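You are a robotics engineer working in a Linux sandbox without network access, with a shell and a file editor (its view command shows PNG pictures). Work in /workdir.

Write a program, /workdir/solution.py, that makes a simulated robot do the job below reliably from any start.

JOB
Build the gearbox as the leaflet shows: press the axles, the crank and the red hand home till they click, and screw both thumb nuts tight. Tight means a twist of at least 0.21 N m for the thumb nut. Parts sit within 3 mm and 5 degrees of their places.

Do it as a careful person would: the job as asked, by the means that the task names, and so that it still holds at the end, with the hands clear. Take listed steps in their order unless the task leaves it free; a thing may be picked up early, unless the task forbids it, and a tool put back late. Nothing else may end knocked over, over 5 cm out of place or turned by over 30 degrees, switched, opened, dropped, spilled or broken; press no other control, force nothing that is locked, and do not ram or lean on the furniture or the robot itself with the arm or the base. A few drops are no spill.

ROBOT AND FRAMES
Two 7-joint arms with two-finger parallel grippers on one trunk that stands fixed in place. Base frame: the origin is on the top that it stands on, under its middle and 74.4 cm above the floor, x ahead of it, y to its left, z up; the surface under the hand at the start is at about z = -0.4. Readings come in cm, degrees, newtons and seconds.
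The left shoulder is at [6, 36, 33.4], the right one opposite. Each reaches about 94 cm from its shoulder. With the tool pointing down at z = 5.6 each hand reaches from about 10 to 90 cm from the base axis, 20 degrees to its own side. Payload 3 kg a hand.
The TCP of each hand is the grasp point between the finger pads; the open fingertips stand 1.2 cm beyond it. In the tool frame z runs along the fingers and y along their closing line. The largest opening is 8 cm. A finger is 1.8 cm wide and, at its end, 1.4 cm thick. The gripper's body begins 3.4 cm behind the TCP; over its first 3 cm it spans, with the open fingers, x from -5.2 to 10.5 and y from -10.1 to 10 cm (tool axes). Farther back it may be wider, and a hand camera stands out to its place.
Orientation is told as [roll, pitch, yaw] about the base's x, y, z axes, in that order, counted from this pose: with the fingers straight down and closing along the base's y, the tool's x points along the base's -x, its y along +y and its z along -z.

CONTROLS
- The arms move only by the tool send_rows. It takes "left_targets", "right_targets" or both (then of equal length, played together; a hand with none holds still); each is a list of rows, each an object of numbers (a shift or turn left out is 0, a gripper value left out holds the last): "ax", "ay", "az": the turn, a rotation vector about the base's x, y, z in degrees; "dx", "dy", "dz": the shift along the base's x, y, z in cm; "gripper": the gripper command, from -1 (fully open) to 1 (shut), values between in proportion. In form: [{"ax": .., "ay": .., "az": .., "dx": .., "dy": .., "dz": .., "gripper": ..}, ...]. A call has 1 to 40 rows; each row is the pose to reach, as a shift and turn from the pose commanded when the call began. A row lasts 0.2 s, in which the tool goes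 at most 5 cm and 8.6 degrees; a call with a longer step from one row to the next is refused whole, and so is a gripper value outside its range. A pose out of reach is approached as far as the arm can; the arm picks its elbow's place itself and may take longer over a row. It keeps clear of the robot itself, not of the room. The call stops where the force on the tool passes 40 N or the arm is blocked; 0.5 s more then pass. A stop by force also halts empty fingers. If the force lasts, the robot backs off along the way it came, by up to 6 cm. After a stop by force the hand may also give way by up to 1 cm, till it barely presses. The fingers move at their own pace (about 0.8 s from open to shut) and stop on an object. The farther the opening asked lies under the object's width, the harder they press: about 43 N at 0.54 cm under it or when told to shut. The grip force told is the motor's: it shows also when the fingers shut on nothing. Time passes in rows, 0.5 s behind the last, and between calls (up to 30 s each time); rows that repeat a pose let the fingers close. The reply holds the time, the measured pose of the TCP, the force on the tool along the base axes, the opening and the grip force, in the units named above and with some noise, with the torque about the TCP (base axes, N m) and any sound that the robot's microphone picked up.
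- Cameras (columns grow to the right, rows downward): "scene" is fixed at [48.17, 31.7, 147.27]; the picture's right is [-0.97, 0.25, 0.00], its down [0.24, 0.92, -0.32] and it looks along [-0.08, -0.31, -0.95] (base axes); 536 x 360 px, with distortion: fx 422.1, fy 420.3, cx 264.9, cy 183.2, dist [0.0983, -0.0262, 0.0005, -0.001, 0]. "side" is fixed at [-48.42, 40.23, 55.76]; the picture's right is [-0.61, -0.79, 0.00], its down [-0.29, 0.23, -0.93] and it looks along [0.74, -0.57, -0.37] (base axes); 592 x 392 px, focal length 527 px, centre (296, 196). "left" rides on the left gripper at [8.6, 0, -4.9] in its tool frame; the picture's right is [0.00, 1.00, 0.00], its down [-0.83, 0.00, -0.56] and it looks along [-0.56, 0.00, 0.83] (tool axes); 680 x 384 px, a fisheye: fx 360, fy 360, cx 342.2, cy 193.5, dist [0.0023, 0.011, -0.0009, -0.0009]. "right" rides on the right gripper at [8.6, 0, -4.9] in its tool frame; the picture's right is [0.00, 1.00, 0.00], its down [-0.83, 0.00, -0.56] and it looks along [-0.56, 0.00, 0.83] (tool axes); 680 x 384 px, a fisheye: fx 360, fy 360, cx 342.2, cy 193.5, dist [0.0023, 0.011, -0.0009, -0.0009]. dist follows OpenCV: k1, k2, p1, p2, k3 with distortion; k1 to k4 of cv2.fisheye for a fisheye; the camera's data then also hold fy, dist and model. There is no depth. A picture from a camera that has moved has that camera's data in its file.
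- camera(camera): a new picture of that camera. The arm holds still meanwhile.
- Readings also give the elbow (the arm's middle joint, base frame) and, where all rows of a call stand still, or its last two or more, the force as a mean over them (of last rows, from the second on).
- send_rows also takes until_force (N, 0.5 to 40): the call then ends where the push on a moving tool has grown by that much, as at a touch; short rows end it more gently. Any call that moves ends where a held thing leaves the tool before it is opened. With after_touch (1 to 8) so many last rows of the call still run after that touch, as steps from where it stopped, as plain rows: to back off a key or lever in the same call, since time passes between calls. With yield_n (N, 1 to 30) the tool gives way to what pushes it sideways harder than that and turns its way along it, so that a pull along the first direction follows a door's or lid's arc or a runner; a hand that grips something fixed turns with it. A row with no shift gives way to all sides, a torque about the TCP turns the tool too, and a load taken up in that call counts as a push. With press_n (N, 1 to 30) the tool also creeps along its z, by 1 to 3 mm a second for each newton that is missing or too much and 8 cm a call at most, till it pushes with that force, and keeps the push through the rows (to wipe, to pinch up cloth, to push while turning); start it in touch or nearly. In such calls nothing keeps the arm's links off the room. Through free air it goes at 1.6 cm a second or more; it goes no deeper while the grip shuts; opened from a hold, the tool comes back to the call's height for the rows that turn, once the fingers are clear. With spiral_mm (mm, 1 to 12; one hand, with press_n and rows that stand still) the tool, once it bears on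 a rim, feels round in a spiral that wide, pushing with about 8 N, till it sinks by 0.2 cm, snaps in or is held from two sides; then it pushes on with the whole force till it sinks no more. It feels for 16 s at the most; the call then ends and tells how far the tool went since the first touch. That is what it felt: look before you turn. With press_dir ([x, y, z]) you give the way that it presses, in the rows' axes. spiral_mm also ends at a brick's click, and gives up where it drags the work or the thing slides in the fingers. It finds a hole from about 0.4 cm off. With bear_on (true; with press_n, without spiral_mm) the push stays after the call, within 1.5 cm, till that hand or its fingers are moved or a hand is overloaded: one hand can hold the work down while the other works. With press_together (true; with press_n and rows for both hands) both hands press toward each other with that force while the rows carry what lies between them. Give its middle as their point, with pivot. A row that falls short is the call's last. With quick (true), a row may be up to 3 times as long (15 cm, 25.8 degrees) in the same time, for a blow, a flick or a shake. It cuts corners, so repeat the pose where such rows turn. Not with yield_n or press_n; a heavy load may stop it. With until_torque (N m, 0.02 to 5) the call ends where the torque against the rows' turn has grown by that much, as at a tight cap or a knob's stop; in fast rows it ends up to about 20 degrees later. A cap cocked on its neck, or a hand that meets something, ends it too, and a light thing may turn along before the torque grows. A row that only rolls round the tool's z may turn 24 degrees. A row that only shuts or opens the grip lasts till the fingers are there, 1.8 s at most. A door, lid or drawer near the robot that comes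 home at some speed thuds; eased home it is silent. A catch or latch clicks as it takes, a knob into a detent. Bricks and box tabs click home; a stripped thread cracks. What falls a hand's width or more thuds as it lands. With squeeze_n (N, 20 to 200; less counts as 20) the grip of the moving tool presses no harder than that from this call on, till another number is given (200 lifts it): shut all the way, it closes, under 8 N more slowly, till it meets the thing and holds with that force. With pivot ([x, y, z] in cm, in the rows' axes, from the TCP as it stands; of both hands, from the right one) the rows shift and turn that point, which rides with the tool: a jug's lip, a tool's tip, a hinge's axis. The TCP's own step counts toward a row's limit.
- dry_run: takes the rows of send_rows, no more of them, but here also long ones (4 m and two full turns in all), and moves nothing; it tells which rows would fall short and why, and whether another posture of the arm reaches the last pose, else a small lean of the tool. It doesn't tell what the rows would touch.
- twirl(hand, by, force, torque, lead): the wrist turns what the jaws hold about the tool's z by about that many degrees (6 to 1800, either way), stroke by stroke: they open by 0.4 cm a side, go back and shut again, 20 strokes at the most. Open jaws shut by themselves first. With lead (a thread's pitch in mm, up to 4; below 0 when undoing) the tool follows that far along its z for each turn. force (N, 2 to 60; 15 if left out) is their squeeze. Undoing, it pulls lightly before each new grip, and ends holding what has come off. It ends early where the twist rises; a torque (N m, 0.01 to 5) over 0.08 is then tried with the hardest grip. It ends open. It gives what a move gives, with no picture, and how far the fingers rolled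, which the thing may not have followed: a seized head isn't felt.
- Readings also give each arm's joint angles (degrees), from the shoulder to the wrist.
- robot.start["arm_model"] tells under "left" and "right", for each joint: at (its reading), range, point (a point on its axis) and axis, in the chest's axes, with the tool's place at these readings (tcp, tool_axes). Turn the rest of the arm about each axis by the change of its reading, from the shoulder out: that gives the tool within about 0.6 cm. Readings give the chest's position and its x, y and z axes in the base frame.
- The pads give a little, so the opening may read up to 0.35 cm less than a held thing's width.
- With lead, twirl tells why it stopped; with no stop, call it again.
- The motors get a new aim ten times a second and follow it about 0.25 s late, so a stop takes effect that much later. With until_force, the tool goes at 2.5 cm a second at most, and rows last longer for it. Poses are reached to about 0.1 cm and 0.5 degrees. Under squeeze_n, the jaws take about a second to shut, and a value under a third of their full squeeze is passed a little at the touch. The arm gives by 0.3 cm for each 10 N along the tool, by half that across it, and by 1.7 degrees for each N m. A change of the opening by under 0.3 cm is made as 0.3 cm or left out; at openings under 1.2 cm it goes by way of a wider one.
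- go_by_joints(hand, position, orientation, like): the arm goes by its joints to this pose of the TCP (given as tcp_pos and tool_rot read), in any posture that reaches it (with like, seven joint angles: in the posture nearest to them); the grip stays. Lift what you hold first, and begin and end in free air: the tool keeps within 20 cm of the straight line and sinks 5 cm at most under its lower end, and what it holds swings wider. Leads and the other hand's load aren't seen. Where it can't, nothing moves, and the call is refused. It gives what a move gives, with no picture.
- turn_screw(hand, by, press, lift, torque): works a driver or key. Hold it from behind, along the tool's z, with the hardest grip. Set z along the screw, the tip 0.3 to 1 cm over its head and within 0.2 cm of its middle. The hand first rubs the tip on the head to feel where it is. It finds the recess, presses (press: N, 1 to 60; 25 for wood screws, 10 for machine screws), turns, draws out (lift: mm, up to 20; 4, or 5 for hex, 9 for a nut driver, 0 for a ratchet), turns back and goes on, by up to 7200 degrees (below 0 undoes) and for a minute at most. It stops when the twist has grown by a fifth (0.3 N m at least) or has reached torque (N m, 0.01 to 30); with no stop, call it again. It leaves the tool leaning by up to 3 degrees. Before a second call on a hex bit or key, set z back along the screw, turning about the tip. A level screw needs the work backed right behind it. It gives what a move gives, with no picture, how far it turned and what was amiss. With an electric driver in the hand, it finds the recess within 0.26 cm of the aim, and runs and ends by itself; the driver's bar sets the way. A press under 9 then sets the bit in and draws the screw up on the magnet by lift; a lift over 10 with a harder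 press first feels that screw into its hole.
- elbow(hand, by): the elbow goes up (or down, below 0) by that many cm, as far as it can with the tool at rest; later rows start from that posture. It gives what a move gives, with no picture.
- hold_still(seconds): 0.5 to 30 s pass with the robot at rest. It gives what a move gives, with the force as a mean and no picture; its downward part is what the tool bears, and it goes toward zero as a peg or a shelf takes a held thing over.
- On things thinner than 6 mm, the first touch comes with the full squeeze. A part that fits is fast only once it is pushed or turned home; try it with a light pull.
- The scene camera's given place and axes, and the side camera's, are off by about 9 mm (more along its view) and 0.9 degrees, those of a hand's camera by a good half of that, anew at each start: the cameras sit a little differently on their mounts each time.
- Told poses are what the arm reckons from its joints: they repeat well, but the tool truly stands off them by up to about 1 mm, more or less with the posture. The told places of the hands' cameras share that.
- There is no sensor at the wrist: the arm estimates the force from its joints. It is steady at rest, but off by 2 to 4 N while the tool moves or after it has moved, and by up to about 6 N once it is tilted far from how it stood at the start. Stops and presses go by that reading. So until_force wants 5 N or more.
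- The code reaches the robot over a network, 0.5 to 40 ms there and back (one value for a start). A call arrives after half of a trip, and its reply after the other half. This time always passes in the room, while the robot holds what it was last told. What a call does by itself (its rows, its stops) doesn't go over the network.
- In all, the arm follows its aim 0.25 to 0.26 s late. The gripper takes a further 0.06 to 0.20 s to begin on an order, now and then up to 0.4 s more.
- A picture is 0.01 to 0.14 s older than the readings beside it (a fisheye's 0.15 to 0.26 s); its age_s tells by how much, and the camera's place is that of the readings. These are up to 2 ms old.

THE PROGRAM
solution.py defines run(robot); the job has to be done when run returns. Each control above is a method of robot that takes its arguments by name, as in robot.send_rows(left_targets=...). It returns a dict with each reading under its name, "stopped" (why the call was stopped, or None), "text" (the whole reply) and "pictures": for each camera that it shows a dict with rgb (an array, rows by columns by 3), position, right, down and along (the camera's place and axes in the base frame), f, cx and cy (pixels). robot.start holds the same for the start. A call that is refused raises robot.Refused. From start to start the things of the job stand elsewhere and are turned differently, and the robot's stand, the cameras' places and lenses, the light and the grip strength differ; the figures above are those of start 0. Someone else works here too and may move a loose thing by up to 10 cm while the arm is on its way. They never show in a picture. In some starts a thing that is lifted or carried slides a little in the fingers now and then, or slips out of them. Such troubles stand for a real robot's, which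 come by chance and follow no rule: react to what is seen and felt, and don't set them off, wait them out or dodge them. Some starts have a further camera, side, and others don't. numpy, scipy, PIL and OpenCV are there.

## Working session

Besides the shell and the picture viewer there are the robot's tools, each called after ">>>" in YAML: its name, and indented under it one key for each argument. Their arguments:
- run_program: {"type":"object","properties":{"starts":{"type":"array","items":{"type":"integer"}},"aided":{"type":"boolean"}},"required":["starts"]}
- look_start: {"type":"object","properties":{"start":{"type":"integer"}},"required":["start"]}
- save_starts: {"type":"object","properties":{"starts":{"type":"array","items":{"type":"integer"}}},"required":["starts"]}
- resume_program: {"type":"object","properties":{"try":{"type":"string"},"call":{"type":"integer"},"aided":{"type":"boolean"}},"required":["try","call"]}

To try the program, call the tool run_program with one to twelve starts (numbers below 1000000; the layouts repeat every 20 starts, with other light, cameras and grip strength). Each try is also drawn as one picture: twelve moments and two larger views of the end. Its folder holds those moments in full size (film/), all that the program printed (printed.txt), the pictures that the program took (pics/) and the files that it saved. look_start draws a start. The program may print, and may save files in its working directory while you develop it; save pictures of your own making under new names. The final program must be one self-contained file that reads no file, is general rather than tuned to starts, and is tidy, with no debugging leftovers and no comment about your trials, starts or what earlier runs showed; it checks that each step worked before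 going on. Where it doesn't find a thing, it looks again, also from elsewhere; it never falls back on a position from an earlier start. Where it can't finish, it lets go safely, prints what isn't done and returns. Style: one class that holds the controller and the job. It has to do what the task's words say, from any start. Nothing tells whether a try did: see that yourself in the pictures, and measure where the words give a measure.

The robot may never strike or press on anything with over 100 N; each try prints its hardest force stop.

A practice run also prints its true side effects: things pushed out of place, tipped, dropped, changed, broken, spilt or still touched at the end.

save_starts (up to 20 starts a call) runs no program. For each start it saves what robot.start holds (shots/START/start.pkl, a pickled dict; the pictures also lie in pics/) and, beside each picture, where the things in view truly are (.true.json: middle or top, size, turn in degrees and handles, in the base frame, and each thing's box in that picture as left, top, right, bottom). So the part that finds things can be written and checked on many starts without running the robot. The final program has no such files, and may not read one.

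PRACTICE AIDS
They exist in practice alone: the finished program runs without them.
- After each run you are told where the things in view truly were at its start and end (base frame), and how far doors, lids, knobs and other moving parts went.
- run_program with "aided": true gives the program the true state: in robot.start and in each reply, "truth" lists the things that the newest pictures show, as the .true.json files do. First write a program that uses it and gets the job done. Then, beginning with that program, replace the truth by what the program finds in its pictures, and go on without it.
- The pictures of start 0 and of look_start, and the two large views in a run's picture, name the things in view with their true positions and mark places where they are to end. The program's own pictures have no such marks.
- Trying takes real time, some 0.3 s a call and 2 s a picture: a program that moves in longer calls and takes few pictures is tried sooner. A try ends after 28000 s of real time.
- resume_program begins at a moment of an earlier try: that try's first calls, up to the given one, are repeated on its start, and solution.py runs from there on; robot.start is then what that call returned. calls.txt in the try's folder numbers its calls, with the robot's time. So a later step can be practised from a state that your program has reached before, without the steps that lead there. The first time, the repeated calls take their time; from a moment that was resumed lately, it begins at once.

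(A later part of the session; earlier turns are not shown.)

View /workdir/runs/060_start144/film.png

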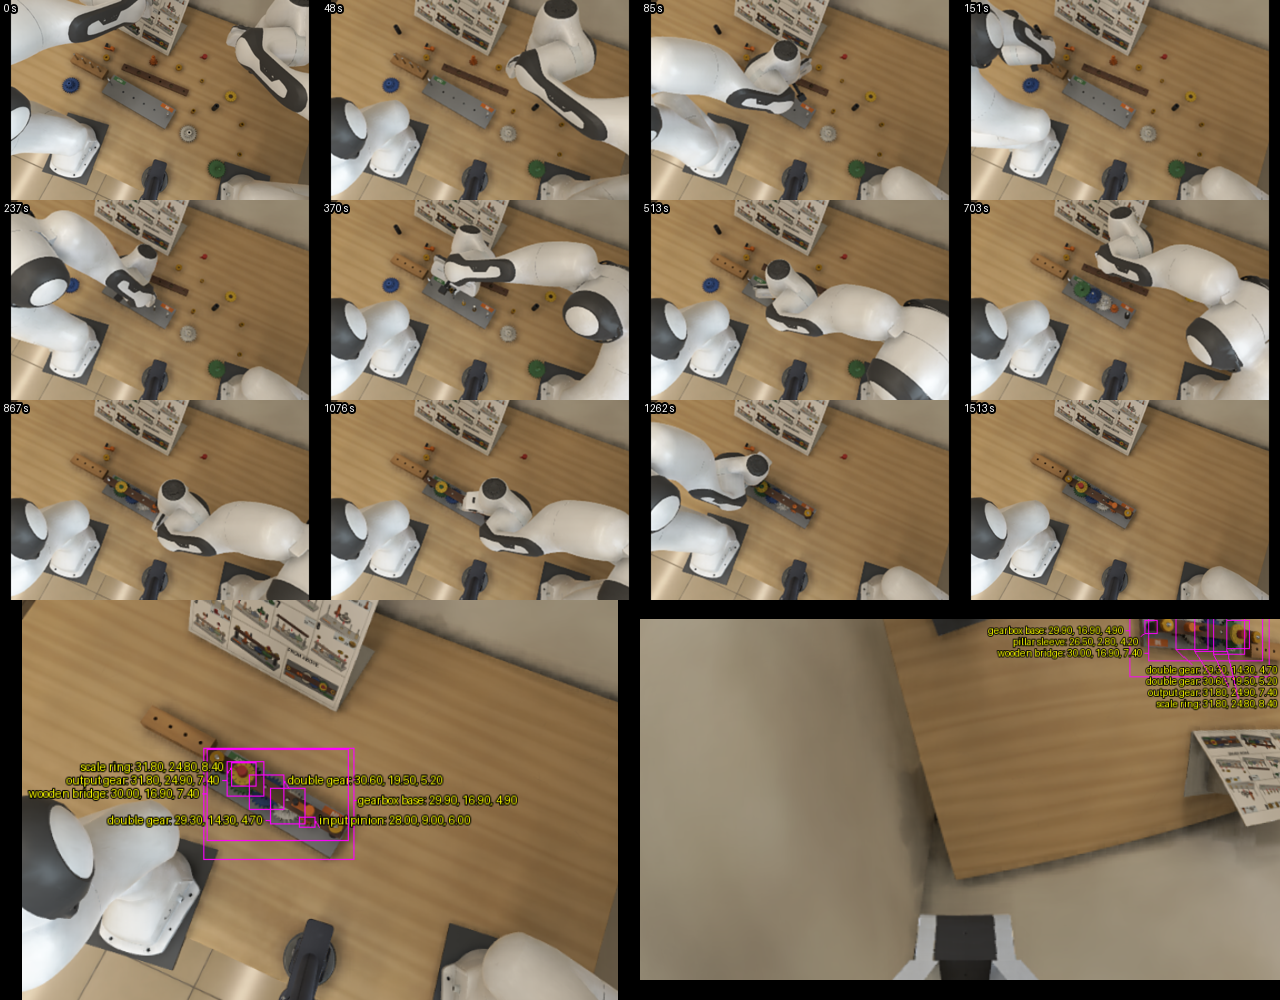

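View /workdir/runs/060_start131/film.png

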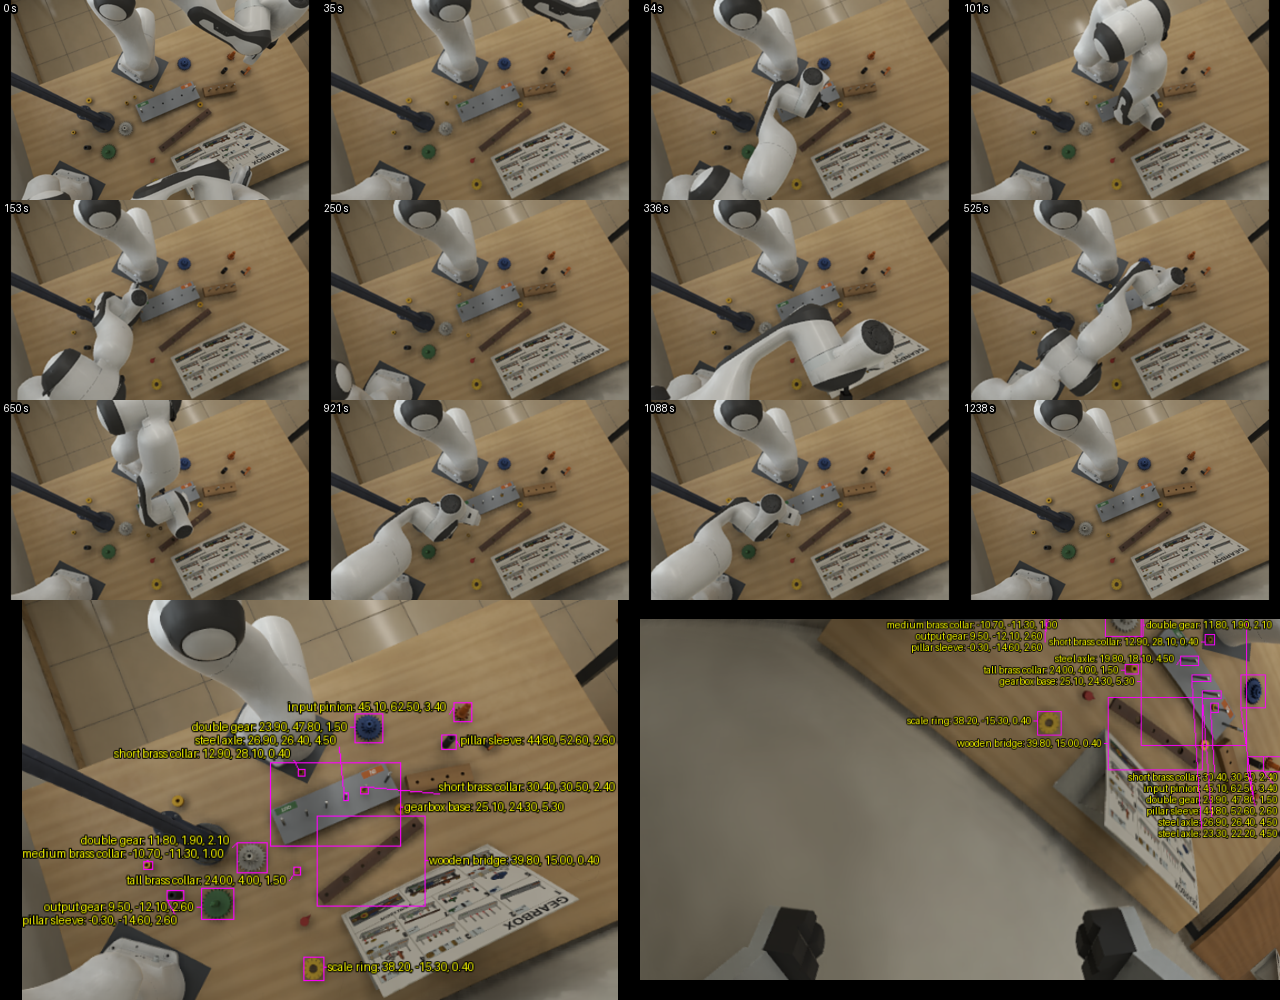

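```bash
cd /workdir; for s in 125 126 127 128 130 131 132 140 141 142 143 144; do echo "== $s"; tail -n 25 runs/060_start$s/printed.txt | cut -c1-200; done
```

```text
== 125
The axle has clicked home.
Setback: the axle slipped.
The axle has clicked home.
The short collar is in place.
The short collar is in place.
The medium collar is in place.
The tall collar is in place.
The pinion is in place.
The white gear is in place.
The blue gear is in place.
The green gear is in place.
The sleeve is in place.
The sleeve is in place.
Setback: the base is not where it was.
Setback: the base is not where it was.
Setback: the base is not where it was.
Setback: the base is not where it was.
The bridge is in place.
The ring is in place.
Setback: the base is not where it was.
The nut is in place.
The nut is in place.
The crank has clicked home.
The red hand has clicked home.
The gearbox is built.
== 126
The axle has clicked home.
The axle has clicked home.
The axle has clicked home.
The axle has clicked home.
The short collar is in place.
The short collar is in place.
The medium collar is in place.
The tall collar is in place.
The pinion is in place.
The white gear is in place.
The blue gear is in place.
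The green gear is in place.
The sleeve is in place.
The sleeve is in place.
Setback: the base is not where it was.
Setback: the fingers missed the bridge.
The bridge is in place.
The ring is in place.
The nut is in place.
The nut is in place.
The crank has clicked home.
The red hand has clicked home.
The gearbox is built.
== 127
The axle has clicked home.
The axle has clicked home.
The axle has clicked home.
The axle has clicked home.
The short collar is in place.
The short collar is in place.
The medium collar is in place.
The tall collar is in place.
The pinion is in place.
The white gear is in place.
The blue gear is in place.
The green gear is in place.
The sleeve is in place.
The sleeve is in place.
The bridge is in place.
The ring is in place.
The nut is in place.
The nut is in place.
The crank has clicked home.
The red hand has clicked home.
The gearbox is built.
== 128
The axle has clicked home.
The axle has clicked home.
The axle has clicked home.
The axle has clicked home.
The short collar is in place.
The short collar is in place.
The medium collar is in place.
The tall collar is in place.
The pinion is in place.
The white gear is in place.
The blue gear is in place.
The green gear is in place.
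The sleeve is in place.
The sleeve is in place.
The bridge is in place.
The ring is in place.
The nut is in place.
The nut is in place.
The crank has clicked home.
The red hand has clicked home.
The gearbox is built.
== 130
The axle has clicked home.
The axle has clicked home.
The axle has clicked home.
The axle has clicked home.
The short collar is in place.
The short collar is in place.
The medium collar is in place.
The tall collar is in place.
The pinion is in place.
The white gear is in place.
Setback: the blue gear is not where it was.
The blue gear is in place.
The green gear is in place.
The sleeve is in place.
The sleeve is in place.
The bridge is in place.
The ring is in place.
Setback: the nut slipped.
Setback: the base is not where it was.
The nut is in place.
The nut is in place.
The crank has clicked home.
The red hand has clicked home.
The gearbox is built.
== 131
Setback: no hand got at the short collar.
Setback: no hand got at the short collar.
Setback: no hand got at the short collar.
Setback: no hand got at the short collar.
Setback: no hand got at the short collar.
Setback: no hand got at the short collar.
Setback: no hand got at the short collar.
Setback: no hand got at the short collar.
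Setback: no hand got at the short collar.
Setback: no hand got at the short collar.
Setback: no hand got at the short collar.
Setback: no hand got at the short collar.
Setback: no hand got at the short collar.
Setback: no hand got at the short collar.
Setback: no hand got at the short collar.
Setback: no hand got at the short collar.
Setback: no hand got at the short collar.
Setback: no hand got at the short collar.
Setback: no hand got at the short collar.
Setback: no hand got at the short collar.
Setback: no hand got at the short collar.
Setback: no hand got at the short collar.
Setback: no hand got at the short collar.
Setback: no hand got at the short collar.
Stopped: too many tries at the short collar. Not done: short collar, medium collar, tall collar, pinion, white gear, blue gear, green gear, sleeve, sleeve, bridge, ring, nut, nut, crank, red hand.
== 132
The axle has clicked home.
The axle has clicked home.
The axle has clicked home.
The axle has clicked home.
The short collar is in place.
The short collar is in place.
The medium collar is in place.
The tall collar is in place.
The pinion is in place.
The white gear is in place.
The blue gear is in place.
The green gear is in place.
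The sleeve is in place.
The sleeve is in place.
The bridge is in place.
The ring is in place.
The nut is in place.
The nut is in place.
The crank has clicked home.
The red hand has clicked home.
The gearbox is built.
== 140
The axle has clicked home.
The axle has clicked home.
The axle has clicked home.
The axle has clicked home.
The short collar is in place.
The short collar is in place.
The medium collar is in place.
Setback: the tall collar slipped.
The tall collar is in place.
The pinion is in place.
Setback: the white gear slipped.
The white gear is in place.
The blue gear is in place.
The green gear is in place.
The sleeve is in place.
The sleeve is in place.
The bridge is in place.
The ring is in place.
The nut is in place.
Setback: the arm did not get there.
The nut is in place.
The crank has clicked home.
The red hand has clicked home.
The gearbox is built.
== 141
Setback: the axle slipped.
The axle has clicked home.
The axle has clicked home.
The axle has clicked home.
The axle has clicked home.
The short collar is in place.
The short collar is in place.
The medium collar is in place.
The tall collar is in place.
The pinion is in place.
The white gear is in place.
Setback: the blue gear slipped.
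The blue gear is in place.
The green gear is in place.
The sleeve is in place.
The sleeve is in place.
The bridge is in place.
The ring is in place.
The nut is in place.
The nut is in place.
The crank has clicked home.
The red hand has clicked home.
The gearbox is built.
== 142
The axle has clicked home.
The axle has clicked home.
The axle has clicked home.
The axle has clicked home.
The short collar is in place.
The short collar is in place.
The medium collar is in place.
The tall collar is in place.
The pinion is in place.
The white gear is in place.
The blue gear is in place.
The green gear is in place.
The sleeve is in place.
Setback: the sleeve is not where it was.
The sleeve is in place.
The bridge is in place.
The ring is in place.
The nut is in place.
Setback: the nut sits 33 mm high.
Setback: the fingers missed the nut.
The nut is in place.
The crank has clicked home.
The red hand has clicked home.
The gearbox is built.
== 143
The axle has clicked home.
The axle has clicked home.
The axle has clicked home.
The short collar is in place.
The short collar is in place.
The medium collar is in place.
The tall collar is in place.
Setback: the pinion slipped.
Setback: the base is not where it was.
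Setback: the base is not where it was.
The pinion is in place.
The white gear is in place.
The blue gear is in place.
The green gear is in place.
The sleeve is in place.
The sleeve is in place.
The bridge is in place.
Setback: the ring slipped.
The ring is in place.
The nut is in place.
The nut is in place.
Setback: the crank slipped.
The crank has clicked home.
The red hand has clicked home.
The gearbox is built.
== 144
The axle has clicked home.
The axle has clicked home.
The axle has clicked home.
The axle has clicked home.
The short collar is in place.
The short collar is in place.
The medium collar is in place.
The tall collar is in place.
The pinion is in place.
The white gear is in place.
The blue gear is in place.
The green gear is in place.
The sleeve is in place.
The sleeve is in place.
The bridge is in place.
The ring is in place.
The nut is in place.
The nut is in place.
The crank has clicked home.
The red hand has clicked home.
The gearbox is built.
```

```bash
cd /workdir; ls runs/060_start144/film; ls runs/060_start144/pics | tail -n 20; cat dev/mont.py | head -40; wc -l src/*
```

```text
00_0s.png
01_48s.png
02_85s.png
03_151s.png
04_237s.png
05_370s.png
06_513s.png
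07_703s.png
08_867s.png
09_1076s.png
10_1262s.png
11_1513s.png
707_left.json
707_left.png
715_left.json
715_left.png
727_left.json
727_left.png
832_left.json
832_left.png
841_left.json
841_left.png
859_left.json
859_left.png
868_left.json
868_left.png
882_right.json
882_right.png
891_right.json
891_right.png
905_right.json
905_right.png
import sys,glob
from PIL import Image, ImageDraw
def mont(fs,out,crop=None,scale=1,cols=3,rot=True):
    ims=[]
    for f in fs:
        im=Image.open(f).convert('RGB')
        if crop: im=im.crop(crop)
        if rot and ('left' in f or 'right' in f): im=im.rotate(180)
        im=im.resize((int(im.width*scale),int(im.height*scale)),Image.LANCZOS)
        ImageDraw.Draw(im).text((3,3),f.split('/')[-1],fill=(255,255,0))
        ims.append(im)
    w=max(i.width for i in ims);h=max(i.height for i in ims)
    W=Image.new('RGB',(w*min(cols,len(ims)),h*((len(ims)+cols-1)//cols)))
    for i,im in enumerate(ims): W.paste(im,((i%cols)*w,(i//cols)*h))
    W.save(out)
    67 src/10_head.py
    40 src/15_things.py
    39 src/16_init.py
    55 src/18_kinds.py
    84 src/20_see.py
   116 src/22_fit.py
   226 src/24_find.py
   459 src/30_kin.py
   210 src/40_survey.py
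   233 src/50_plan.py
   347 src/60_handle.py
  1876 total
```

```bash
cd /workdir; cat src/60_handle.py
```

```text
    # ================================================================== taking and putting down
    def balls(self, kind):
        """Balls over a part, in its own frame."""
        corners = kind.corners
        inner = [corners[:8] * (share, 1, 1) for share in (1, 0.6, 0.2)]
        points = np.vstack([corners[::max(len(corners) // 24, 1)], *inner])
        return np.c_[points, np.full(len(points), 0.6)]

    def pick(self, pickup):
        """Looks at a part from close by, takes it and lifts it."""
        hand, part, kind = pickup.hand, pickup.part, pickup.part.kind
        part.taken_at, part.stuck, self.clicked = [part.pose], False, False
        self.go_to([pickup])
        view = self.look(hand)
        pose = self.refit([view], kind, part.pose, (24, 14, 8, 5, 4))
        agreement = self.agreement(view, self.shape(kind, pose), pose)
        if agreement is None or agreement < kind.match and part.confirmed:
            pose = part.pose
        elif agreement < kind.match:
            raise self.Setback(f"the {part.name} is not where it was", part)
        correction = pose @ np.linalg.inv(part.pose)
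        pickup.way, part.pose = correction @ np.array(pickup.way), correction @ pickup.pose
        if self.room_gap(*self.tool_balls(pickup.way, pickup.opening), self.blocks(part)).min() < -0.15:
            raise self.Setback(f"the {part.name} has to be taken in another way")
        if self.move(hand, pickup.way[1], until_force=20) and self.lower(hand, pickup.way[2], 0.5, 10) < 0.35:
            self.grip(hand, 0, squeeze_n=200)
        if not self.squeezes(hand) or abs(self.opening(hand) - pickup.width) > (0.4 if part.pose[2, 2] > 0.995 else 1):
            self.barred[hand].append(pickup.ending)
            self.release(hand, pickup.opening, pickup.way)
            raise self.Setback(f"the fingers missed the {part.name}", part)
        held, balls = np.linalg.inv(self.tool(hand)) @ part.pose, self.balls(kind)
        held[1, 3] = pickup.held[1, 3]
        balls[:, :3] = self.apply(held, balls[:, :3])
        self.load = SimpleNamespace(hand=hand, part=part, pickup=pickup, held=held, balls=balls,
                                    width=self.opening(hand))
        self.move(hand, pickup.way[1], 0.6)
        self.move(hand, pickup.way[0])

    def release(self, hand, opening, way):
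        """Opens the fingers and goes back up a way."""
        self.load = None
        self.grip(hand, opening)
        for pose in way[-2::-1]:
            self.move(hand, pose, 1.5)

    def seek(self, hand, mouth, depth=0.8):
        """Feels round a pose till the part sinks so deep into a hole or on to a pin; returns the shift that did it.

        The part may have slid in the fingers, so the highest touch tells the true level of the mouth.
        """
        sideways, pecks, heights, level = self.heading(mouth[:3, 1]), list(self.PECKS), {}, 0.0
        self.move(hand, self.raised(mouth, self.above(hand, mouth)))
        self.lower(hand, self.raised(mouth, 1.2), 0.3)
        while pecks:
            along, across = peck = pecks.pop(0)
            aside = along * self.toward(sideways - 90) + across * self.toward(sideways)
            if heights:
                self.move(hand, self.shifted(self.raised(mouth, self.above(hand, mouth)), aside))
            self.lower(hand, self.shifted(self.raised(mouth, level - depth - 0.35), aside), 0.12)
            heights[peck] = self.above(hand, mouth)
            if heights[peck] < level - depth:
                return aside + (0, 0, level)
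            level, deepest = max(heights.values()), min(heights, key=heights.get)
            if heights[deepest] < level - depth - 0.05:
                pecks.insert(0, deepest)
            self.move(hand, self.raised(self.aim[hand], 1.3))
        self.barred[hand].append(self.joints(hand))
        self.move(hand, self.raised(mouth, 3))
        raise self.Setback(f"the {self.load.part.name} did not go on", self.base)

    def put_down(self, stations):
        """Puts the carried part down at the first of some stations that the arm gets to."""
        part = self.load.part
        station = self.go_to(stations)
        self.move(station.hand, station.way[1])
        shift = self.seek(station.hand, self.raised(station.way[2], 2.4)) if self.holders_of(station.pose) else 0
        self.lower(station.hand, self.shifted(station.way[2], shift), 0.3)
        self.release(station.hand, station.opening, station.way)
        part.pose = station.pose

    def drag(self, part):
        """Draws a part that no hand can take to where one can; tells whether there was a way."""
        try:
            station = self.go_to(self.drags(part))
        except self.Setback:
            return False
        hand, way = station.hand, station.way
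        if self.move(hand, way[1], 0.5) and self.lower(hand, self.raised(way[2], -0.9), 0.1) < 1.3:
            pressing = self.raised(way[2], self.above(hand, way[2]) - 0.3)
            self.move(hand, pressing, 0.1)
            self.move(hand, self.shifted(pressing, station.shift), 0.4, until_force=30)
            part.pose = self.shifted(part.pose, station.shift)
        self.barred[hand].append(station.ending)
        self.release(hand, 8, self.way_to(self.aim[hand], 1.2, 1.5))
        return True

    def let_go(self):
        """Puts what a hand still carries back where it was taken, or on a free spot, or else down where the hand is."""
        if not self.load:
            return
        hand, pickup = self.load.hand, self.load.pickup
        back = [] if any(self.on_pin(pickup.pose, step) for step in self.steps) else [pickup] * 2
        for stations in back, self.setdowns(pickup, self.load.held, SimpleNamespace(hand=hand, tilt=0)):
            with suppress(self.Setback):
                if self.load:
                    self.put_down(stations)
        if self.load:
            here, self.load = self.aim[hand], None
            way = [here, self.raised(here, self.table + 1.3 - here[2, 3])]
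            self.lower(hand, way[1], 0.5)
            self.release(hand, self.opening(hand) + 1.2, way)

    # ================================================================== fitting
    def support(self, view, shape, pose):
        """The share of a shape's outline that lies on edges of a picture, lengthwise or else crosswise."""
        camera = np.linalg.inv(pose) @ self.camera(view)
        rows = self.edges(view, shape, camera, 5)
        here, *aside = (self.project(view, rows[:, :3] + by, camera) for by in ((0, 0, 0), (0.1, 0, 0), (0, 0.1, 0)))
        weights = np.minimum(((aside - here) * rows[:, 3:5]).sum(2) ** 2, 1)
        return ((weights @ ((rows[:, 8] > 0.5) & (np.abs(rows[:, 7]) < 3)) + 12) / (weights.sum(1) + 20)).min()

    def sight_base(self, hand):
        """Corrects the base's pose by a picture from close by."""
        view, shape = self.look(hand), self.shape(self.base.kind, self.base.pose)
        if self.load:
            carried = np.linalg.inv(self.base.pose) @ self.load.part.pose
            shape["cover"] = shape.get("cover", []) + [self.apply(carried, solid)
                                                       for solid in self.solids(self.load.part.kind.shape)]
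        self.base.pose[2, 3] = self.table
        pose = self.fit([view], shape, self.base.pose, (0.3, 0.3, 0.1, 0, 0, 0.7), (6, 3, 2))
        if self.support(view, shape, pose) > 0.45:
            self.base.pose = self.raised(pose, self.table - pose[2, 3])
        elif not self.base.confirmed:
            raise self.Setback("the base is not where it was", self.base)

    def thread(self, step):
        """Brings the carried part over its hole or pin, lowers it, turning a gear till its teeth mesh, and lets go."""
        hand, part, held = self.load.hand, self.load.part, self.load.held
        station = self.go_to(self.deliveries(hand, step, held, self.blocks()))
        self.sight_base(hand)
        over, mouth, _ = self.approach(step, held, station.turn)
        shift, outward = self.seek(hand, mouth, 0.4 if step.how == "press" else 0.8), 0.1 * self.base.pose[:3, 0]
        for turn in self.MESHING if step.how == "mesh" else (0,):
            end = self.shifted(self.approach(step, held, station.turn + turn)[2], shift + bool(turn) * outward)
            if turn:
                self.move(hand, self.raised(self.aim[hand], 0.7))
                self.move(hand, self.raised(end, self.above(hand, end)))
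            if self.lower(hand, end, 0.2, 11 if turn else 7) < 0.55:
                break
        for force in (12, 24) if step.how == "press" and self.above(hand, end) < 1.6 else ():
            if force == 12 or not self.clicked:
                self.move(hand, self.raised(end, -0.9), 0.08, until_force=force)
        self.release(hand, part.kind.width + 1, [self.raised(self.aim[hand], -self.above(hand, over)), end])

    def either_hand(self, options, x):
        """Yields stations of both hands at a place along the base, where they may touch what stands there."""
        blocks, place = self.blocks(), self.apply(self.base.pose, (x, 0, 0))
        return self.both_stations(options, blocks[np.hypot(*(blocks[:, :2] - place[:2]).T) > 0.8])

    def feel(self, x, top, straddle=0.0, press=False):
        """Lowers the fingertips on to a place along the base, and may press there till it clicks.

        Returns by how much they stay higher than the top that is expected.
        """
        options = []
        for yaw, tilt in product(range(0, 360, 15), self.TILTS):
            local = self.pose((x, 0, top), yaw, tilt) @ self.DOWN @ self.pose((0.8 * np.sign(tilt), 0, -1.2))
            options.append(SimpleNamespace(way=[self.raised(self.base.pose @ local, up) for up in (4.5, 0.2)],
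                                           local=local, opening=straddle, cost=abs(tilt) / 25))
        station = self.go_to(self.either_hand(options, x))
        hand = station.hand
        self.sight_base(hand)
        goal = self.base.pose @ station.local
        if self.lower(hand, self.raised(goal, 1), 0.4) < 0.2:
            self.lower(hand, self.raised(goal, -0.7), 0.1)
        high = self.above(hand, goal)
        for depth in np.arange(0.5, 2.4, 0.25) if press and -0.3 < high < 1.4 else ():
            drift = (self.tool(hand) - self.aim[hand])[:3, 3] * (1, 1, 0)
            self.move(hand, self.shifted(self.raised(goal, high - depth), -drift), 0.1)
            high = self.above(hand, goal)
            if self.clicked or self.state["stopped"] or self.force(hand)[2] > self.FIRM:
                break
        self.move(hand, self.raised(goal, 4.5), 1.5)
        return high

    def free_turn(self, hand, poses, blocks):
        """How many of some poses the tool can go through from where it is."""
        postures = self.trace(hand, self.joints(hand), poses, self.scene(hand, blocks), self.opening(hand))
        short = re.search(r"row (\d+)", self.robot.dry_run(**self.rows(hand, poses))["text"])
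        return max(min(len(postures), int(short[1]) - 2 if short else len(poses)), 0)

    def screw(self, step, high):
        """Runs a nut that stands so high down its stud, stroke by stroke; tells whether it then resisted two twists."""
        nut = self.part("nut", self.base.pose @ self.seat(step), 1)

        def turned(tool, angle, up=0.0):
            return nut.pose @ self.pose((0, 0, max(up, 0.05)), -angle) @ np.linalg.inv(nut.pose) @ tool

        options = [grasp for tilt in self.TILTS for grasp in self.grasps(nut, tilt, 0.8)]
        for option in options:
            tool = option.way[-1]
            option.way = [self.raised(tool, 4)] + [turned(tool, angle) for angle in (0, 20, 0, -20, 0)]
            option.cost *= 3
        station = self.go_to(self.either_hand(options, step.x))
        hand, tool, blocks = station.hand, station.way[-1], self.blocks()
        blocks = blocks[np.hypot(*(blocks[:, :2] - nut.pose[:2, 3]).T) > 0.8]
        if self.lower(hand, turned(tool, 0, high), 0.5) > 0.3:
            return False
        first, last = (pace * self.free_turn(hand, [turned(tool, pace * row, high) for row in range(1, 16)], blocks)
                       for pace in (-8, 8))

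        def turn_to(angle, pace, lead=0.0, **options):
            start = -self.heading((self.aim[hand] @ np.linalg.inv(tool))[:3, 0])
            angles = np.linspace(start, angle, int(np.clip(np.ceil(abs(angle - start) / pace), 1, 40)) + 1)[1:]
            self.follow(hand, [turned(tool, each, high - lead * (each - start) / 360) for each in angles], **options)
            return (-self.heading((self.tool(hand) @ np.linalg.inv(tool))[:3, 0]) - start) / 360

        resisted = 0
        for _ in range(150 if last - first > 30 else 0):
            turn_to(first, 8)
            turn_to(first + 4, 2)
            self.grip(hand, 0, squeeze_n=20 if high > -0.1 else 35)
            if high <= -0.1:
                turn_to(first + 24, 1.5, until_torque=self.TIGHT)
                resisted += "torque" in (self.state["stopped"] or "")
            if resisted < 2:
                high -= self.PITCH * turn_to(last, 8, self.PITCH, squeeze_n=20, until_torque=1.5 * self.TIGHT)
            self.grip(hand, station.opening)
            if resisted == 2 or high < -0.8:
                break
        self.move(hand, self.raised(self.aim[hand], 3.5), 1.5)
        return resisted == 2

    def settle(self, part, step):
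        """Presses or screws home a part that is on its pin, as its step asks, and checks that it sits at its height."""
        kind, seat, pressed, high = part.kind, self.base.pose @ self.seat(step), step.how == "press", 0
        if "collar" in part.name:
            hand = min(self.HANDS, key=lambda hand: np.linalg.norm((self.tool(hand) - seat)[:3, 3]))
            seen = (self.agreement(self.look(hand), self.shape(kind, seat), seat) or 0) > 0.4
            high = 0 if seen or self.belief(self.inspect(seat[:3, 3], 3), kind, seat) > 0.35 else -9
        elif not (pressed and self.clicked):
            high = self.feel(step.x, step.home + kind.top, kind.straddle, pressed)
            high = 0 if pressed and self.clicked else high
        if step.how == "screw" and -0.3 < high < 1.5:
            high = self.feel(step.x, step.home + kind.top, kind.straddle) if self.screw(step, high) else 1
            if high > 0.2:
                raise self.Setback("the nut did not come tight")
        turn, tolerance = self.heading((np.linalg.inv(seat) @ part.pose)[:3, 0]), 0.1 if pressed else 0.3
        part.pose = self.raised(seat @ self.pose(yaw=turn), high if high > -tolerance else 12)
        part.stuck = high > tolerance or high < -tolerance and pressed
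        if high < -tolerance:
            raise self.Setback(f"the {part.name} is not at its place", part)
        if high > tolerance:
            raise self.Setback(f"the {part.name} sits {high * 10:.0f} mm high")
        part.seat = self.seat(step, turn)

    # ================================================================== the job
    def recover(self, setback, step):
        """Empties the hand and finds again what a setback has put in doubt."""
        print(f"Setback: {setback.args[0]}.")
        things = [self.load.part] if self.load else []
        things += [thing for thing in setback.args[1:] if not (things and thing is things[0])]
        self.let_go()
        for thing in things:
            seat = self.base.pose @ self.seat(step)
            if thing is self.base:
                self.locate(thing)
            elif not self.on_pin(thing.pose, step):
                for holder in self.holders_of(thing.pose):
                    self.locate(holder)
                on_pin = [self.raised(seat, up) for up in np.arange(0, step.entry - step.home, 0.4)]
                self.locate(thing, thing.taken_at + on_pin)

    def attempt(self, step):
        """Takes a step one move further, keeping to a part that was taken before; tells whether it is done."""
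        if not self.loose(step.name):
            self.search([], [step.name], True)
        parts = self.loose(step.name)
        if not parts:
            raise self.Setback(f"the {step.name} was not found")
        threaded = [part for part in parts if self.on_pin(part.pose, step)]
        if threaded and not threaded[0].stuck:
            self.settle(threaded[0], step)
            return True
        parts = threaded or [part for part in parts if part.taken_at] or parts
        pickup, taker = self.plan(step, parts)
        if not pickup:
            self.drag(parts[0])
            raise self.Setback(f"no hand got at the {step.name}", parts[0])
        self.pick(pickup)
        if taker:
            self.put_down(self.setdowns(pickup, self.load.held, taker))
        else:
            self.thread(step)
        return False

    def make_room(self, _):
        """Moves a part away that no hand would get at once the gearbox stands; tells whether none is left to move."""
        cornered = [part for part in self.parts if part.name not in ("base", "holder", "axle")
                    and self.effort(part, self.blocks(part, True)) == np.inf]
        pickups = [pickup for part in cornered for pickup in self.all_pickups(part, self.blocks(part))]
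        for pickup in sorted(pickups, key=lambda pickup: pickup.cost)[:12]:
            taker = SimpleNamespace(hand=pickup.hand, tilt=0)
            if next(self.setdowns(pickup, pickup.held, taker), None):
                self.pick(pickup)
                self.put_down(self.setdowns(pickup, self.load.held, taker))
                return False
        for part in cornered:
            if all(pickup.part is not part for pickup in pickups) and self.drag(part):
                raise self.Setback(f"no hand got at the {part.name}", part)
        return True

    def persist(self, action, step):
        """Repeats an action until it is done, recovering from setbacks; a posture that failed is barred for a while."""
        for part in self.parts:
            part.confirmed = False
        for tries in range(24):
            if tries % 8 == 0:
                self.barred = {hand: [] for hand in self.HANDS}
            try:
                if action(step):
                    return
            except self.Setback as setback:
                self.recover(setback, step)
        raise self.Setback(f"too many tries at the {step.name}")

    def build(self):
        """Does the leaflet's steps in their order, and tells what is left if it cannot finish."""
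        left = list(self.steps)
        try:
            self.survey()
            with suppress(self.Setback):
                self.persist(self.make_room, left[0])
            while left:
                self.persist(self.attempt, left[0])
                print(f"The {left.pop(0).name} {'has clicked home' if self.clicked else 'is in place'}.")
            print("The gearbox is built.")
        except (self.Setback, self.robot.Refused) as trouble:
            print(f"Stopped: {trouble.args[0]}. Not done: {', '.join(step.name for step in left)}.")
            self.let_go()
        for hand in self.HANDS:
            self.park(hand)


def run(robot):
    GearboxBuilder(robot).build()
```

```bash
cd /workdir; cat src/50_plan.py
```

```text
    # ================================================================== choosing how to take a part
    def way_to(self, tool, lift=3.0, back=4.0):
        """The way by which the tool comes down to a pose, and leaves it."""
        above = self.raised(tool, lift)
        return [self.shifted(above, -back * tool[:3, 2]), above, tool]

    def holds(self, part):
        """Ways to close the fingers on a part: its pose once held, the pads' place and heading, its width there."""
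        def hold(at, yaw, width, cost=0.0, swivel=0):
            place = self.apply(pose, at)
            return SimpleNamespace(pose=self.pose(place, swivel) @ self.shifted(pose, -place), place=place,
                                   yaw=yaw + swivel, width=width, span=width + abs(swivel) / 19,
                                   cost=cost + abs(swivel) / 25)

        kind = part.kind
        for pose in (part.pose, part.pose @ self.pose((0, 0, kind.height), roll=180))[:kind.ends]:
            facing = self.heading(pose[:3, 2])
            if kind.ends == 2 and pose[2, 2] < -0.5:
                continue
            if abs(pose[2, 2]) > 0.995 or part.name == "bridge":
                for shift, skew in product(kind.shifts, kind.skews):
                    yield hold((shift, 0, kind.grip), self.heading(pose[:3, 0]) + skew, kind.width, abs(shift) / 6)
            elif part.name == "crank" or pose[2, 2] < -0.5:
                line = self.toward(facing + 90) @ pose[:3, :3]
                across = kind.corners @ line
                yield hold(line * (across.min() + across.max()) / 2 + (0, 0, 1.45), facing, np.ptp(across))
            else:
                for swivel in (0, 25, -25, 50, -50) if kind.top > 3 else (0,):
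                    yield hold((0, 0, kind.grip + 0.3), facing, kind.width, 0, swivel)
                    if part.name == "axle":
                        yield hold((0, 0, 4.2), facing, kind.width, 0.7, swivel)
            ends = [(0, kind.top)] + [(3.33, kind.height)] * (part.name == "crank")
            for (x, length), swivel in product(ends, (0, 30, -30)) if abs(pose[2, 2]) < 0.2 else ():
                yield hold((x, 0, length / 2), facing + 90, length, length / 8, swivel)

    def hang(self, tool):
        """How far the fingers' corners and the gripper's body reach down from the middle of the pads."""
        return (0.85 * abs(tool[2, 2]) + 0.9 * abs(tool[2, 0]),
                (self.PALM[:, 3] - (self.PALM[:, :3] - (0, 0, self.PAD)) @ tool[2, :3]).max())

    def grasps(self, part, tilt, play=0.0):
        """The holds of a part as options for the tool, which leans about the fingers' closing line.

        A tool that leans far may also stay back a little and hold the part with the tips of its pads.
        """
        heights = self.apply(part.pose, part.kind.corners)[:, 2]
        floor = max(heights.min(), self.table)
        lift = max([3 + 1.5 * bool(self.holders_of(part.pose))]
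                   + [self.table + step.entry + 1 - floor for step in self.steps if self.on_pin(part.pose, step)])
        for hold, turn, back in product(self.holds(part), (0, 180), (0, 0.4, 0.7) if tilt > 45 else (0,)):
            tool = self.pose(hold.place + back * self.toward(hold.yaw + turn), hold.yaw + turn, tilt) @ self.DOWN
            corner, body = self.hang(tool)
            tool[2, 3] = max(tool[2, 3] + (corner - 0.85 - back) * (hold.pose[2, 2] > 0.995),
                             floor + 0.05 + corner, self.table + 0.1 + body)
            if tool[2, 3] - corner + back < heights.max() - 0.45 and hold.span < 7.6:
                tool = self.shifted(tool, -self.PAD * tool[:3, 2])
                held = np.linalg.inv(tool) @ hold.pose
                yield SimpleNamespace(part=part, pose=hold.pose, held=held, width=hold.width, tilt=tilt,
                                      way=self.way_to(tool, lift), opening=min(hold.span + play, 8),
                                      sags=np.linalg.norm(held[:3, 3]) > 8,
                                      cost=hold.cost + (tilt / 36) ** 2 + 2 * back)

    def pickups(self, hand, part, tilt, blocks):
        """The stations at which a hand can take a part; of a round one that stands, only the best."""
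        alike = part.kind.turns == 1 and abs(part.pose[2, 2]) > 0.995
        for play in (1.8, 0.7):
            found = list(islice(self.stations(hand, self.grasps(part, tilt, play), blocks), 1 if alike else None))
            if found:
                break
        return found

    def all_pickups(self, part, blocks):
        return (pickup for tilt, hand in product(self.TILTS, self.HANDS)
                for pickup in self.pickups(hand, part, tilt, blocks))

    def effort(self, part, blocks):
        """The cost of an easy way to take a part, or else of the best one; infinite if there is none."""
        least = np.inf
        for pickup in self.all_pickups(part, blocks):
            least = least if pickup.sags else min(least, pickup.cost)
            if least < 2:
                break
        return least

    def touches(self, crest, blocks, batch=2000):
        """Yields random offsets from the middle of a crest, each with a tool pose that sets one open finger there."""
        for _ in range(100):
            offsets = self.random.choice(crest - crest.mean(0), batch) * self.random.uniform(0, 0.7, (batch, 1))
            angles = self.random.uniform((-45, -25, 0), (66, 25, 360), (batch, 3))
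            corners = np.c_[np.sign(angles[:, :2]) * (-0.8, -5.2), np.full(batch, 1.2)]
            tools = np.tile(np.eye(4), (batch, 1, 1))
            tools[:, :3, :3] = Rotation.from_euler("yxz", angles, degrees=True).as_matrix() @ self.DOWN[:3, :3]
            tools[:, :3, 3] = crest.mean(0) + offsets - np.einsum("nij,nj->ni", tools[:, :3, :3], corners)
            balls = self.tool_balls(tools, 8)
            free = (self.drum_gap(*balls) > 0) & (self.room_gap(*balls, blocks) > 0.2)
            yield from zip(offsets[free], tools[free])

    def ways_out(self, part, blocks):
        """The straight ways along the table that bring a part into reach, as costs and shifts, the best first."""
        outline, ways = self.apply(part.pose, self.balls(part.kind)[:, :3]), []
        around = blocks[blocks[:, -1] > outline[:, 2].min()]
        for far, turn in product((3, 5, 7, 11, 15, 19), range(0, 360, 15)):
            shifts = np.arange(far + 1)[:, None] * self.toward(self.heading(part.pose[:3, 0]) + turn)
            gaps = [self.block_gaps(outline + shift, around).min() for shift in shifts]
            if min(gaps[1:]) > min(gaps[0] - 0.1, 0.3) and gaps[-1] > 0.3 and sum(cost < 3 for cost, _ in ways) < 16:
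                moved = self.part(part.name, self.shifted(part.pose, shifts[-1]), 1)
                ways.append((self.effort(moved, blocks) + far / 15, shifts))
        return sorted((way for way in ways if way[0] < np.inf), key=lambda way: way[0])

    def drags(self, part):
        """The stations at which a fingertip on the top of a part can draw it into reach, the best first.

        A drag is the worse the more it tends to tip the part.
        """
        corners, blocks, found = self.apply(part.pose, part.kind.corners), self.blocks(part), []
        touches = list(islice(self.touches(corners[corners[:, 2] > corners[:, 2].max() - 0.2], blocks), 400))
        for cost, shifts in self.ways_out(part, blocks) if touches else ():
            lever = self.FRICTION * np.ptp(corners[:, 2]) * shifts[1]
            options = [SimpleNamespace(
                way=self.way_to(tool, 0.5, 1.5) + [self.shifted(tool, by) for by in shifts[1::2]], shift=shifts[-1],
                opening=8, cost=cost + tool[2, 2] + 8 * np.linalg.norm(offset + lever) / part.kind.length)
                for offset, tool in touches if len(found) < 12]
            found += islice(self.both_stations(options, blocks), 1)
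        return sorted(found, key=lambda station: station.cost)

    def seat(self, step, turn=0.0):
        return self.pose((step.x, 0, step.home), turn)

    def on_pin(self, pose, step):
        """Whether a part in some pose is, at any depth, on the pin or in the hole of a step."""
        pose = np.linalg.inv(self.base.pose) @ pose
        return pose[2, 2] > 0.95 and self.apart(pose[:3, 3], (step.x, 0)) < 1.15 and pose[2, 3] < step.entry - 0.1

    def approach(self, step, held, turn):
        """Tool poses for a step: over its hole or pin, at its mouth, and as far down as the hand may follow."""
        home = self.base.pose @ self.seat(step, turn) @ np.linalg.inv(held)
        mouth = self.raised(home, step.entry - step.home)
        return [self.raised(mouth, 3), mouth, self.raised(home, max(self.table + step.entry - 2.9 - home[2, 3], 0))]

    def deliveries(self, hand, step, held, blocks):
        """Yields the stations at which a hand that holds a part so can do a step, the best first."""
        kind = self.kinds[step.name]
        turns = {1: range(0, 360, 15), 2: (0, 180)}.get(kind.turns, (0,)) if self.rightable(held) else ()
        options = [SimpleNamespace(way=self.approach(step, held, turn), opening=kind.width + 1, turn=turn,
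                                   cost=max(0.6 + held[2, 2], 0)) for turn in turns]
        return self.stations(hand, options, blocks)

    @staticmethod
    def rightable(held):
        """Whether leaning the tool brings a part that is held so upright."""
        return held[2, 2] < -0.05 and abs(held[1, 2]) < 0.2

    def free_spots(self, part, hands, blocks):
        """Yields bare places of the table, some way apart; first the roomy ones near the part and in easy reach."""
        spots = np.array(list(product(range(4, 70, 2), range(-84, 85, 2), [self.table])))
        room = np.min([self.block_gaps(spots, blocks), self.margin[self.cells(spots)] - 6, np.hypot(*spots.T[:2]) - 16,
                       cv2.distanceTransform(self.wood, cv2.DIST_L2, 5)[self.cells(spots)]], 0) - part.kind.width / 2
        strain = np.max([np.abs(np.hypot(*(spots - self.shoulder[hand]).T[:2]) - 52) for hand in hands], 0)
        distance = np.linalg.norm(spots - part.pose[:3, 3], axis=1)
        cost = distance - 8 * np.minimum(room, 6) + 5 * np.maximum(strain - 16, 0)
        cost[(room < 2) | (strain > 28)] = np.inf
        while cost.min() < np.inf:
            spot = spots[cost.argmin()]
            cost[np.linalg.norm(spots - spot, axis=1) < 5] = np.inf
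            yield spot

    def setdowns(self, pickup, held, taker):
        """Yields stations at which a held part can be put down for a hand to take it anew: upright, or else lying."""
        part, kind = pickup.part, pickup.part.kind
        blocks, outline = self.blocks(part, True), self.balls(kind)[:, :3]
        pitches = {np.degrees(np.arctan2(held[0, 2], -held[2, 2])).clip(-41, 66), pickup.tilt, -24, -35, 50, 56}
        ups = {pitch: (self.pose(pitch=pitch) @ self.DOWN @ held)[2, :3] for pitch in pitches}
        leans = {pitch: np.degrees(np.arccos(up[2].clip(-1, 1))) for pitch, up in ups.items()
                 if np.ptp(kind.corners @ up) < self.TALLEST}
        standing = {pitch: lean / 40 for pitch, lean in leans.items() if lean < kind.sway}
        lying = {pitch: 3 + (lean - 90) ** 2 / 800 for pitch, lean in leans.items()
                 if abs(lean - 90) < 36 and (pitch == pickup.tilt or abs(held[1, 2]) < 0.2)}
        for costs, hand, tilt in ((standing, taker.hand, taker.tilt),
                                  (lying, taker.hand, -20), (lying, pickup.hand, -20)):
            for spot in islice(self.free_spots(part, (pickup.hand, hand), blocks), 40 * bool(costs)):
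                options = []
                for pitch, turn in product(costs, range(0, 360, 30)):
                    tool = self.pose(yaw=self.heading(pickup.way[-1][:3, 1]) + turn, pitch=pitch) @ self.DOWN
                    foot = self.apply(tool @ held, kind.corners)[:, 2].min()
                    tool[:3, 3] = (*(spot - (tool @ held)[:3, 3])[:2], self.table + 0.1 - foot)
                    under = self.apply(tool @ held, outline) * (1, 1, 0)
                    if self.block_gaps(under, blocks).min() > 2 and self.wood[self.cells(under)].all():
                        options.append(SimpleNamespace(way=self.way_to(tool), opening=min(pickup.width + 1.2, 8),
                                                       cost=costs[pitch]))
                for station in islice(self.stations(pickup.hand, options, blocks), 1 + 3 * (kind.turns > 1)):
                    station.pose = station.way[-1] @ held
                    if costs is standing:
                        station.pose = self.pose((*station.pose[:2, 3], self.table), self.heading(station.pose[:3, 0]))
                    onward = self.pickups(hand, self.part(part.name, station.pose, 1), tilt, blocks)
                    if any(self.rightable(each.held) for each in onward):
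                        yield station

    def takers(self, step, blocks):
        """For each hand that can do a step with a part taken upright, the easiest lean of its tool."""
        model = self.part(step.name, self.pose((0, 0, self.table)), 1)
        for hand in self.HANDS:
            best = SimpleNamespace(cost=np.inf)
            for tilt in self.TILTS:
                for grasp in islice(self.grasps(model, tilt), 1 if model.kind.turns == 1 else None):
                    delivery = grasp.cost < best.cost and next(self.deliveries(hand, step, grasp.held, blocks), None)
                    if delivery and grasp.cost + 1.5 * delivery.cost < best.cost:
                        best = SimpleNamespace(hand=hand, tilt=tilt, cost=grasp.cost + 1.5 * delivery.cost)
            if best.cost < np.inf:
                yield best

    def plan(self, step, parts):
        """The best pickup of one of some parts for a step, and the taker for whom to put it down first, if any."""
        least, best, pickups = np.inf, (None, None), []
        for part in parts:
            blocks = self.blocks(part)
            for tilt, hand in product(self.TILTS + (-10, -24) * bool(part.pose[2, 2] < 0.95), self.HANDS):
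                for pickup in self.pickups(hand, part, tilt, blocks) if (tilt / 36) ** 2 + 0.2 < least else ():
                    pickups.append(pickup)
                    for delivery in islice(self.deliveries(hand, step, pickup.held, blocks), 1):
                        askew = pickup.pose[2, 2] < 0.995 or pickup.pose[2, 3] > self.table + 3.5 or pickup.sags
                        cost = pickup.cost + 1.5 * delivery.cost + 4 * (askew and part.kind.sway > 0)
                        if cost < least and pickup.width == part.kind.width:
                            least, best = cost, (pickup, None)
        takers = list(self.takers(step, self.blocks(parts[0]))) if least > 1.5 else []
        for pickup, taker in sorted(product(pickups, takers), key=lambda pair: (
                not self.rightable(pair[0].held), pair[0].cost + pair[1].cost)):
            cost = 1.2 + pickup.cost + taker.cost
            if cost + 0.3 + 3 * (not self.rightable(pickup.held)) < least:
                for setdown in islice(self.setdowns(pickup, pickup.held, taker), 1):
                    if cost + setdown.cost < least:
                        least, best = cost + setdown.cost, (pickup, taker)
        return best
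```

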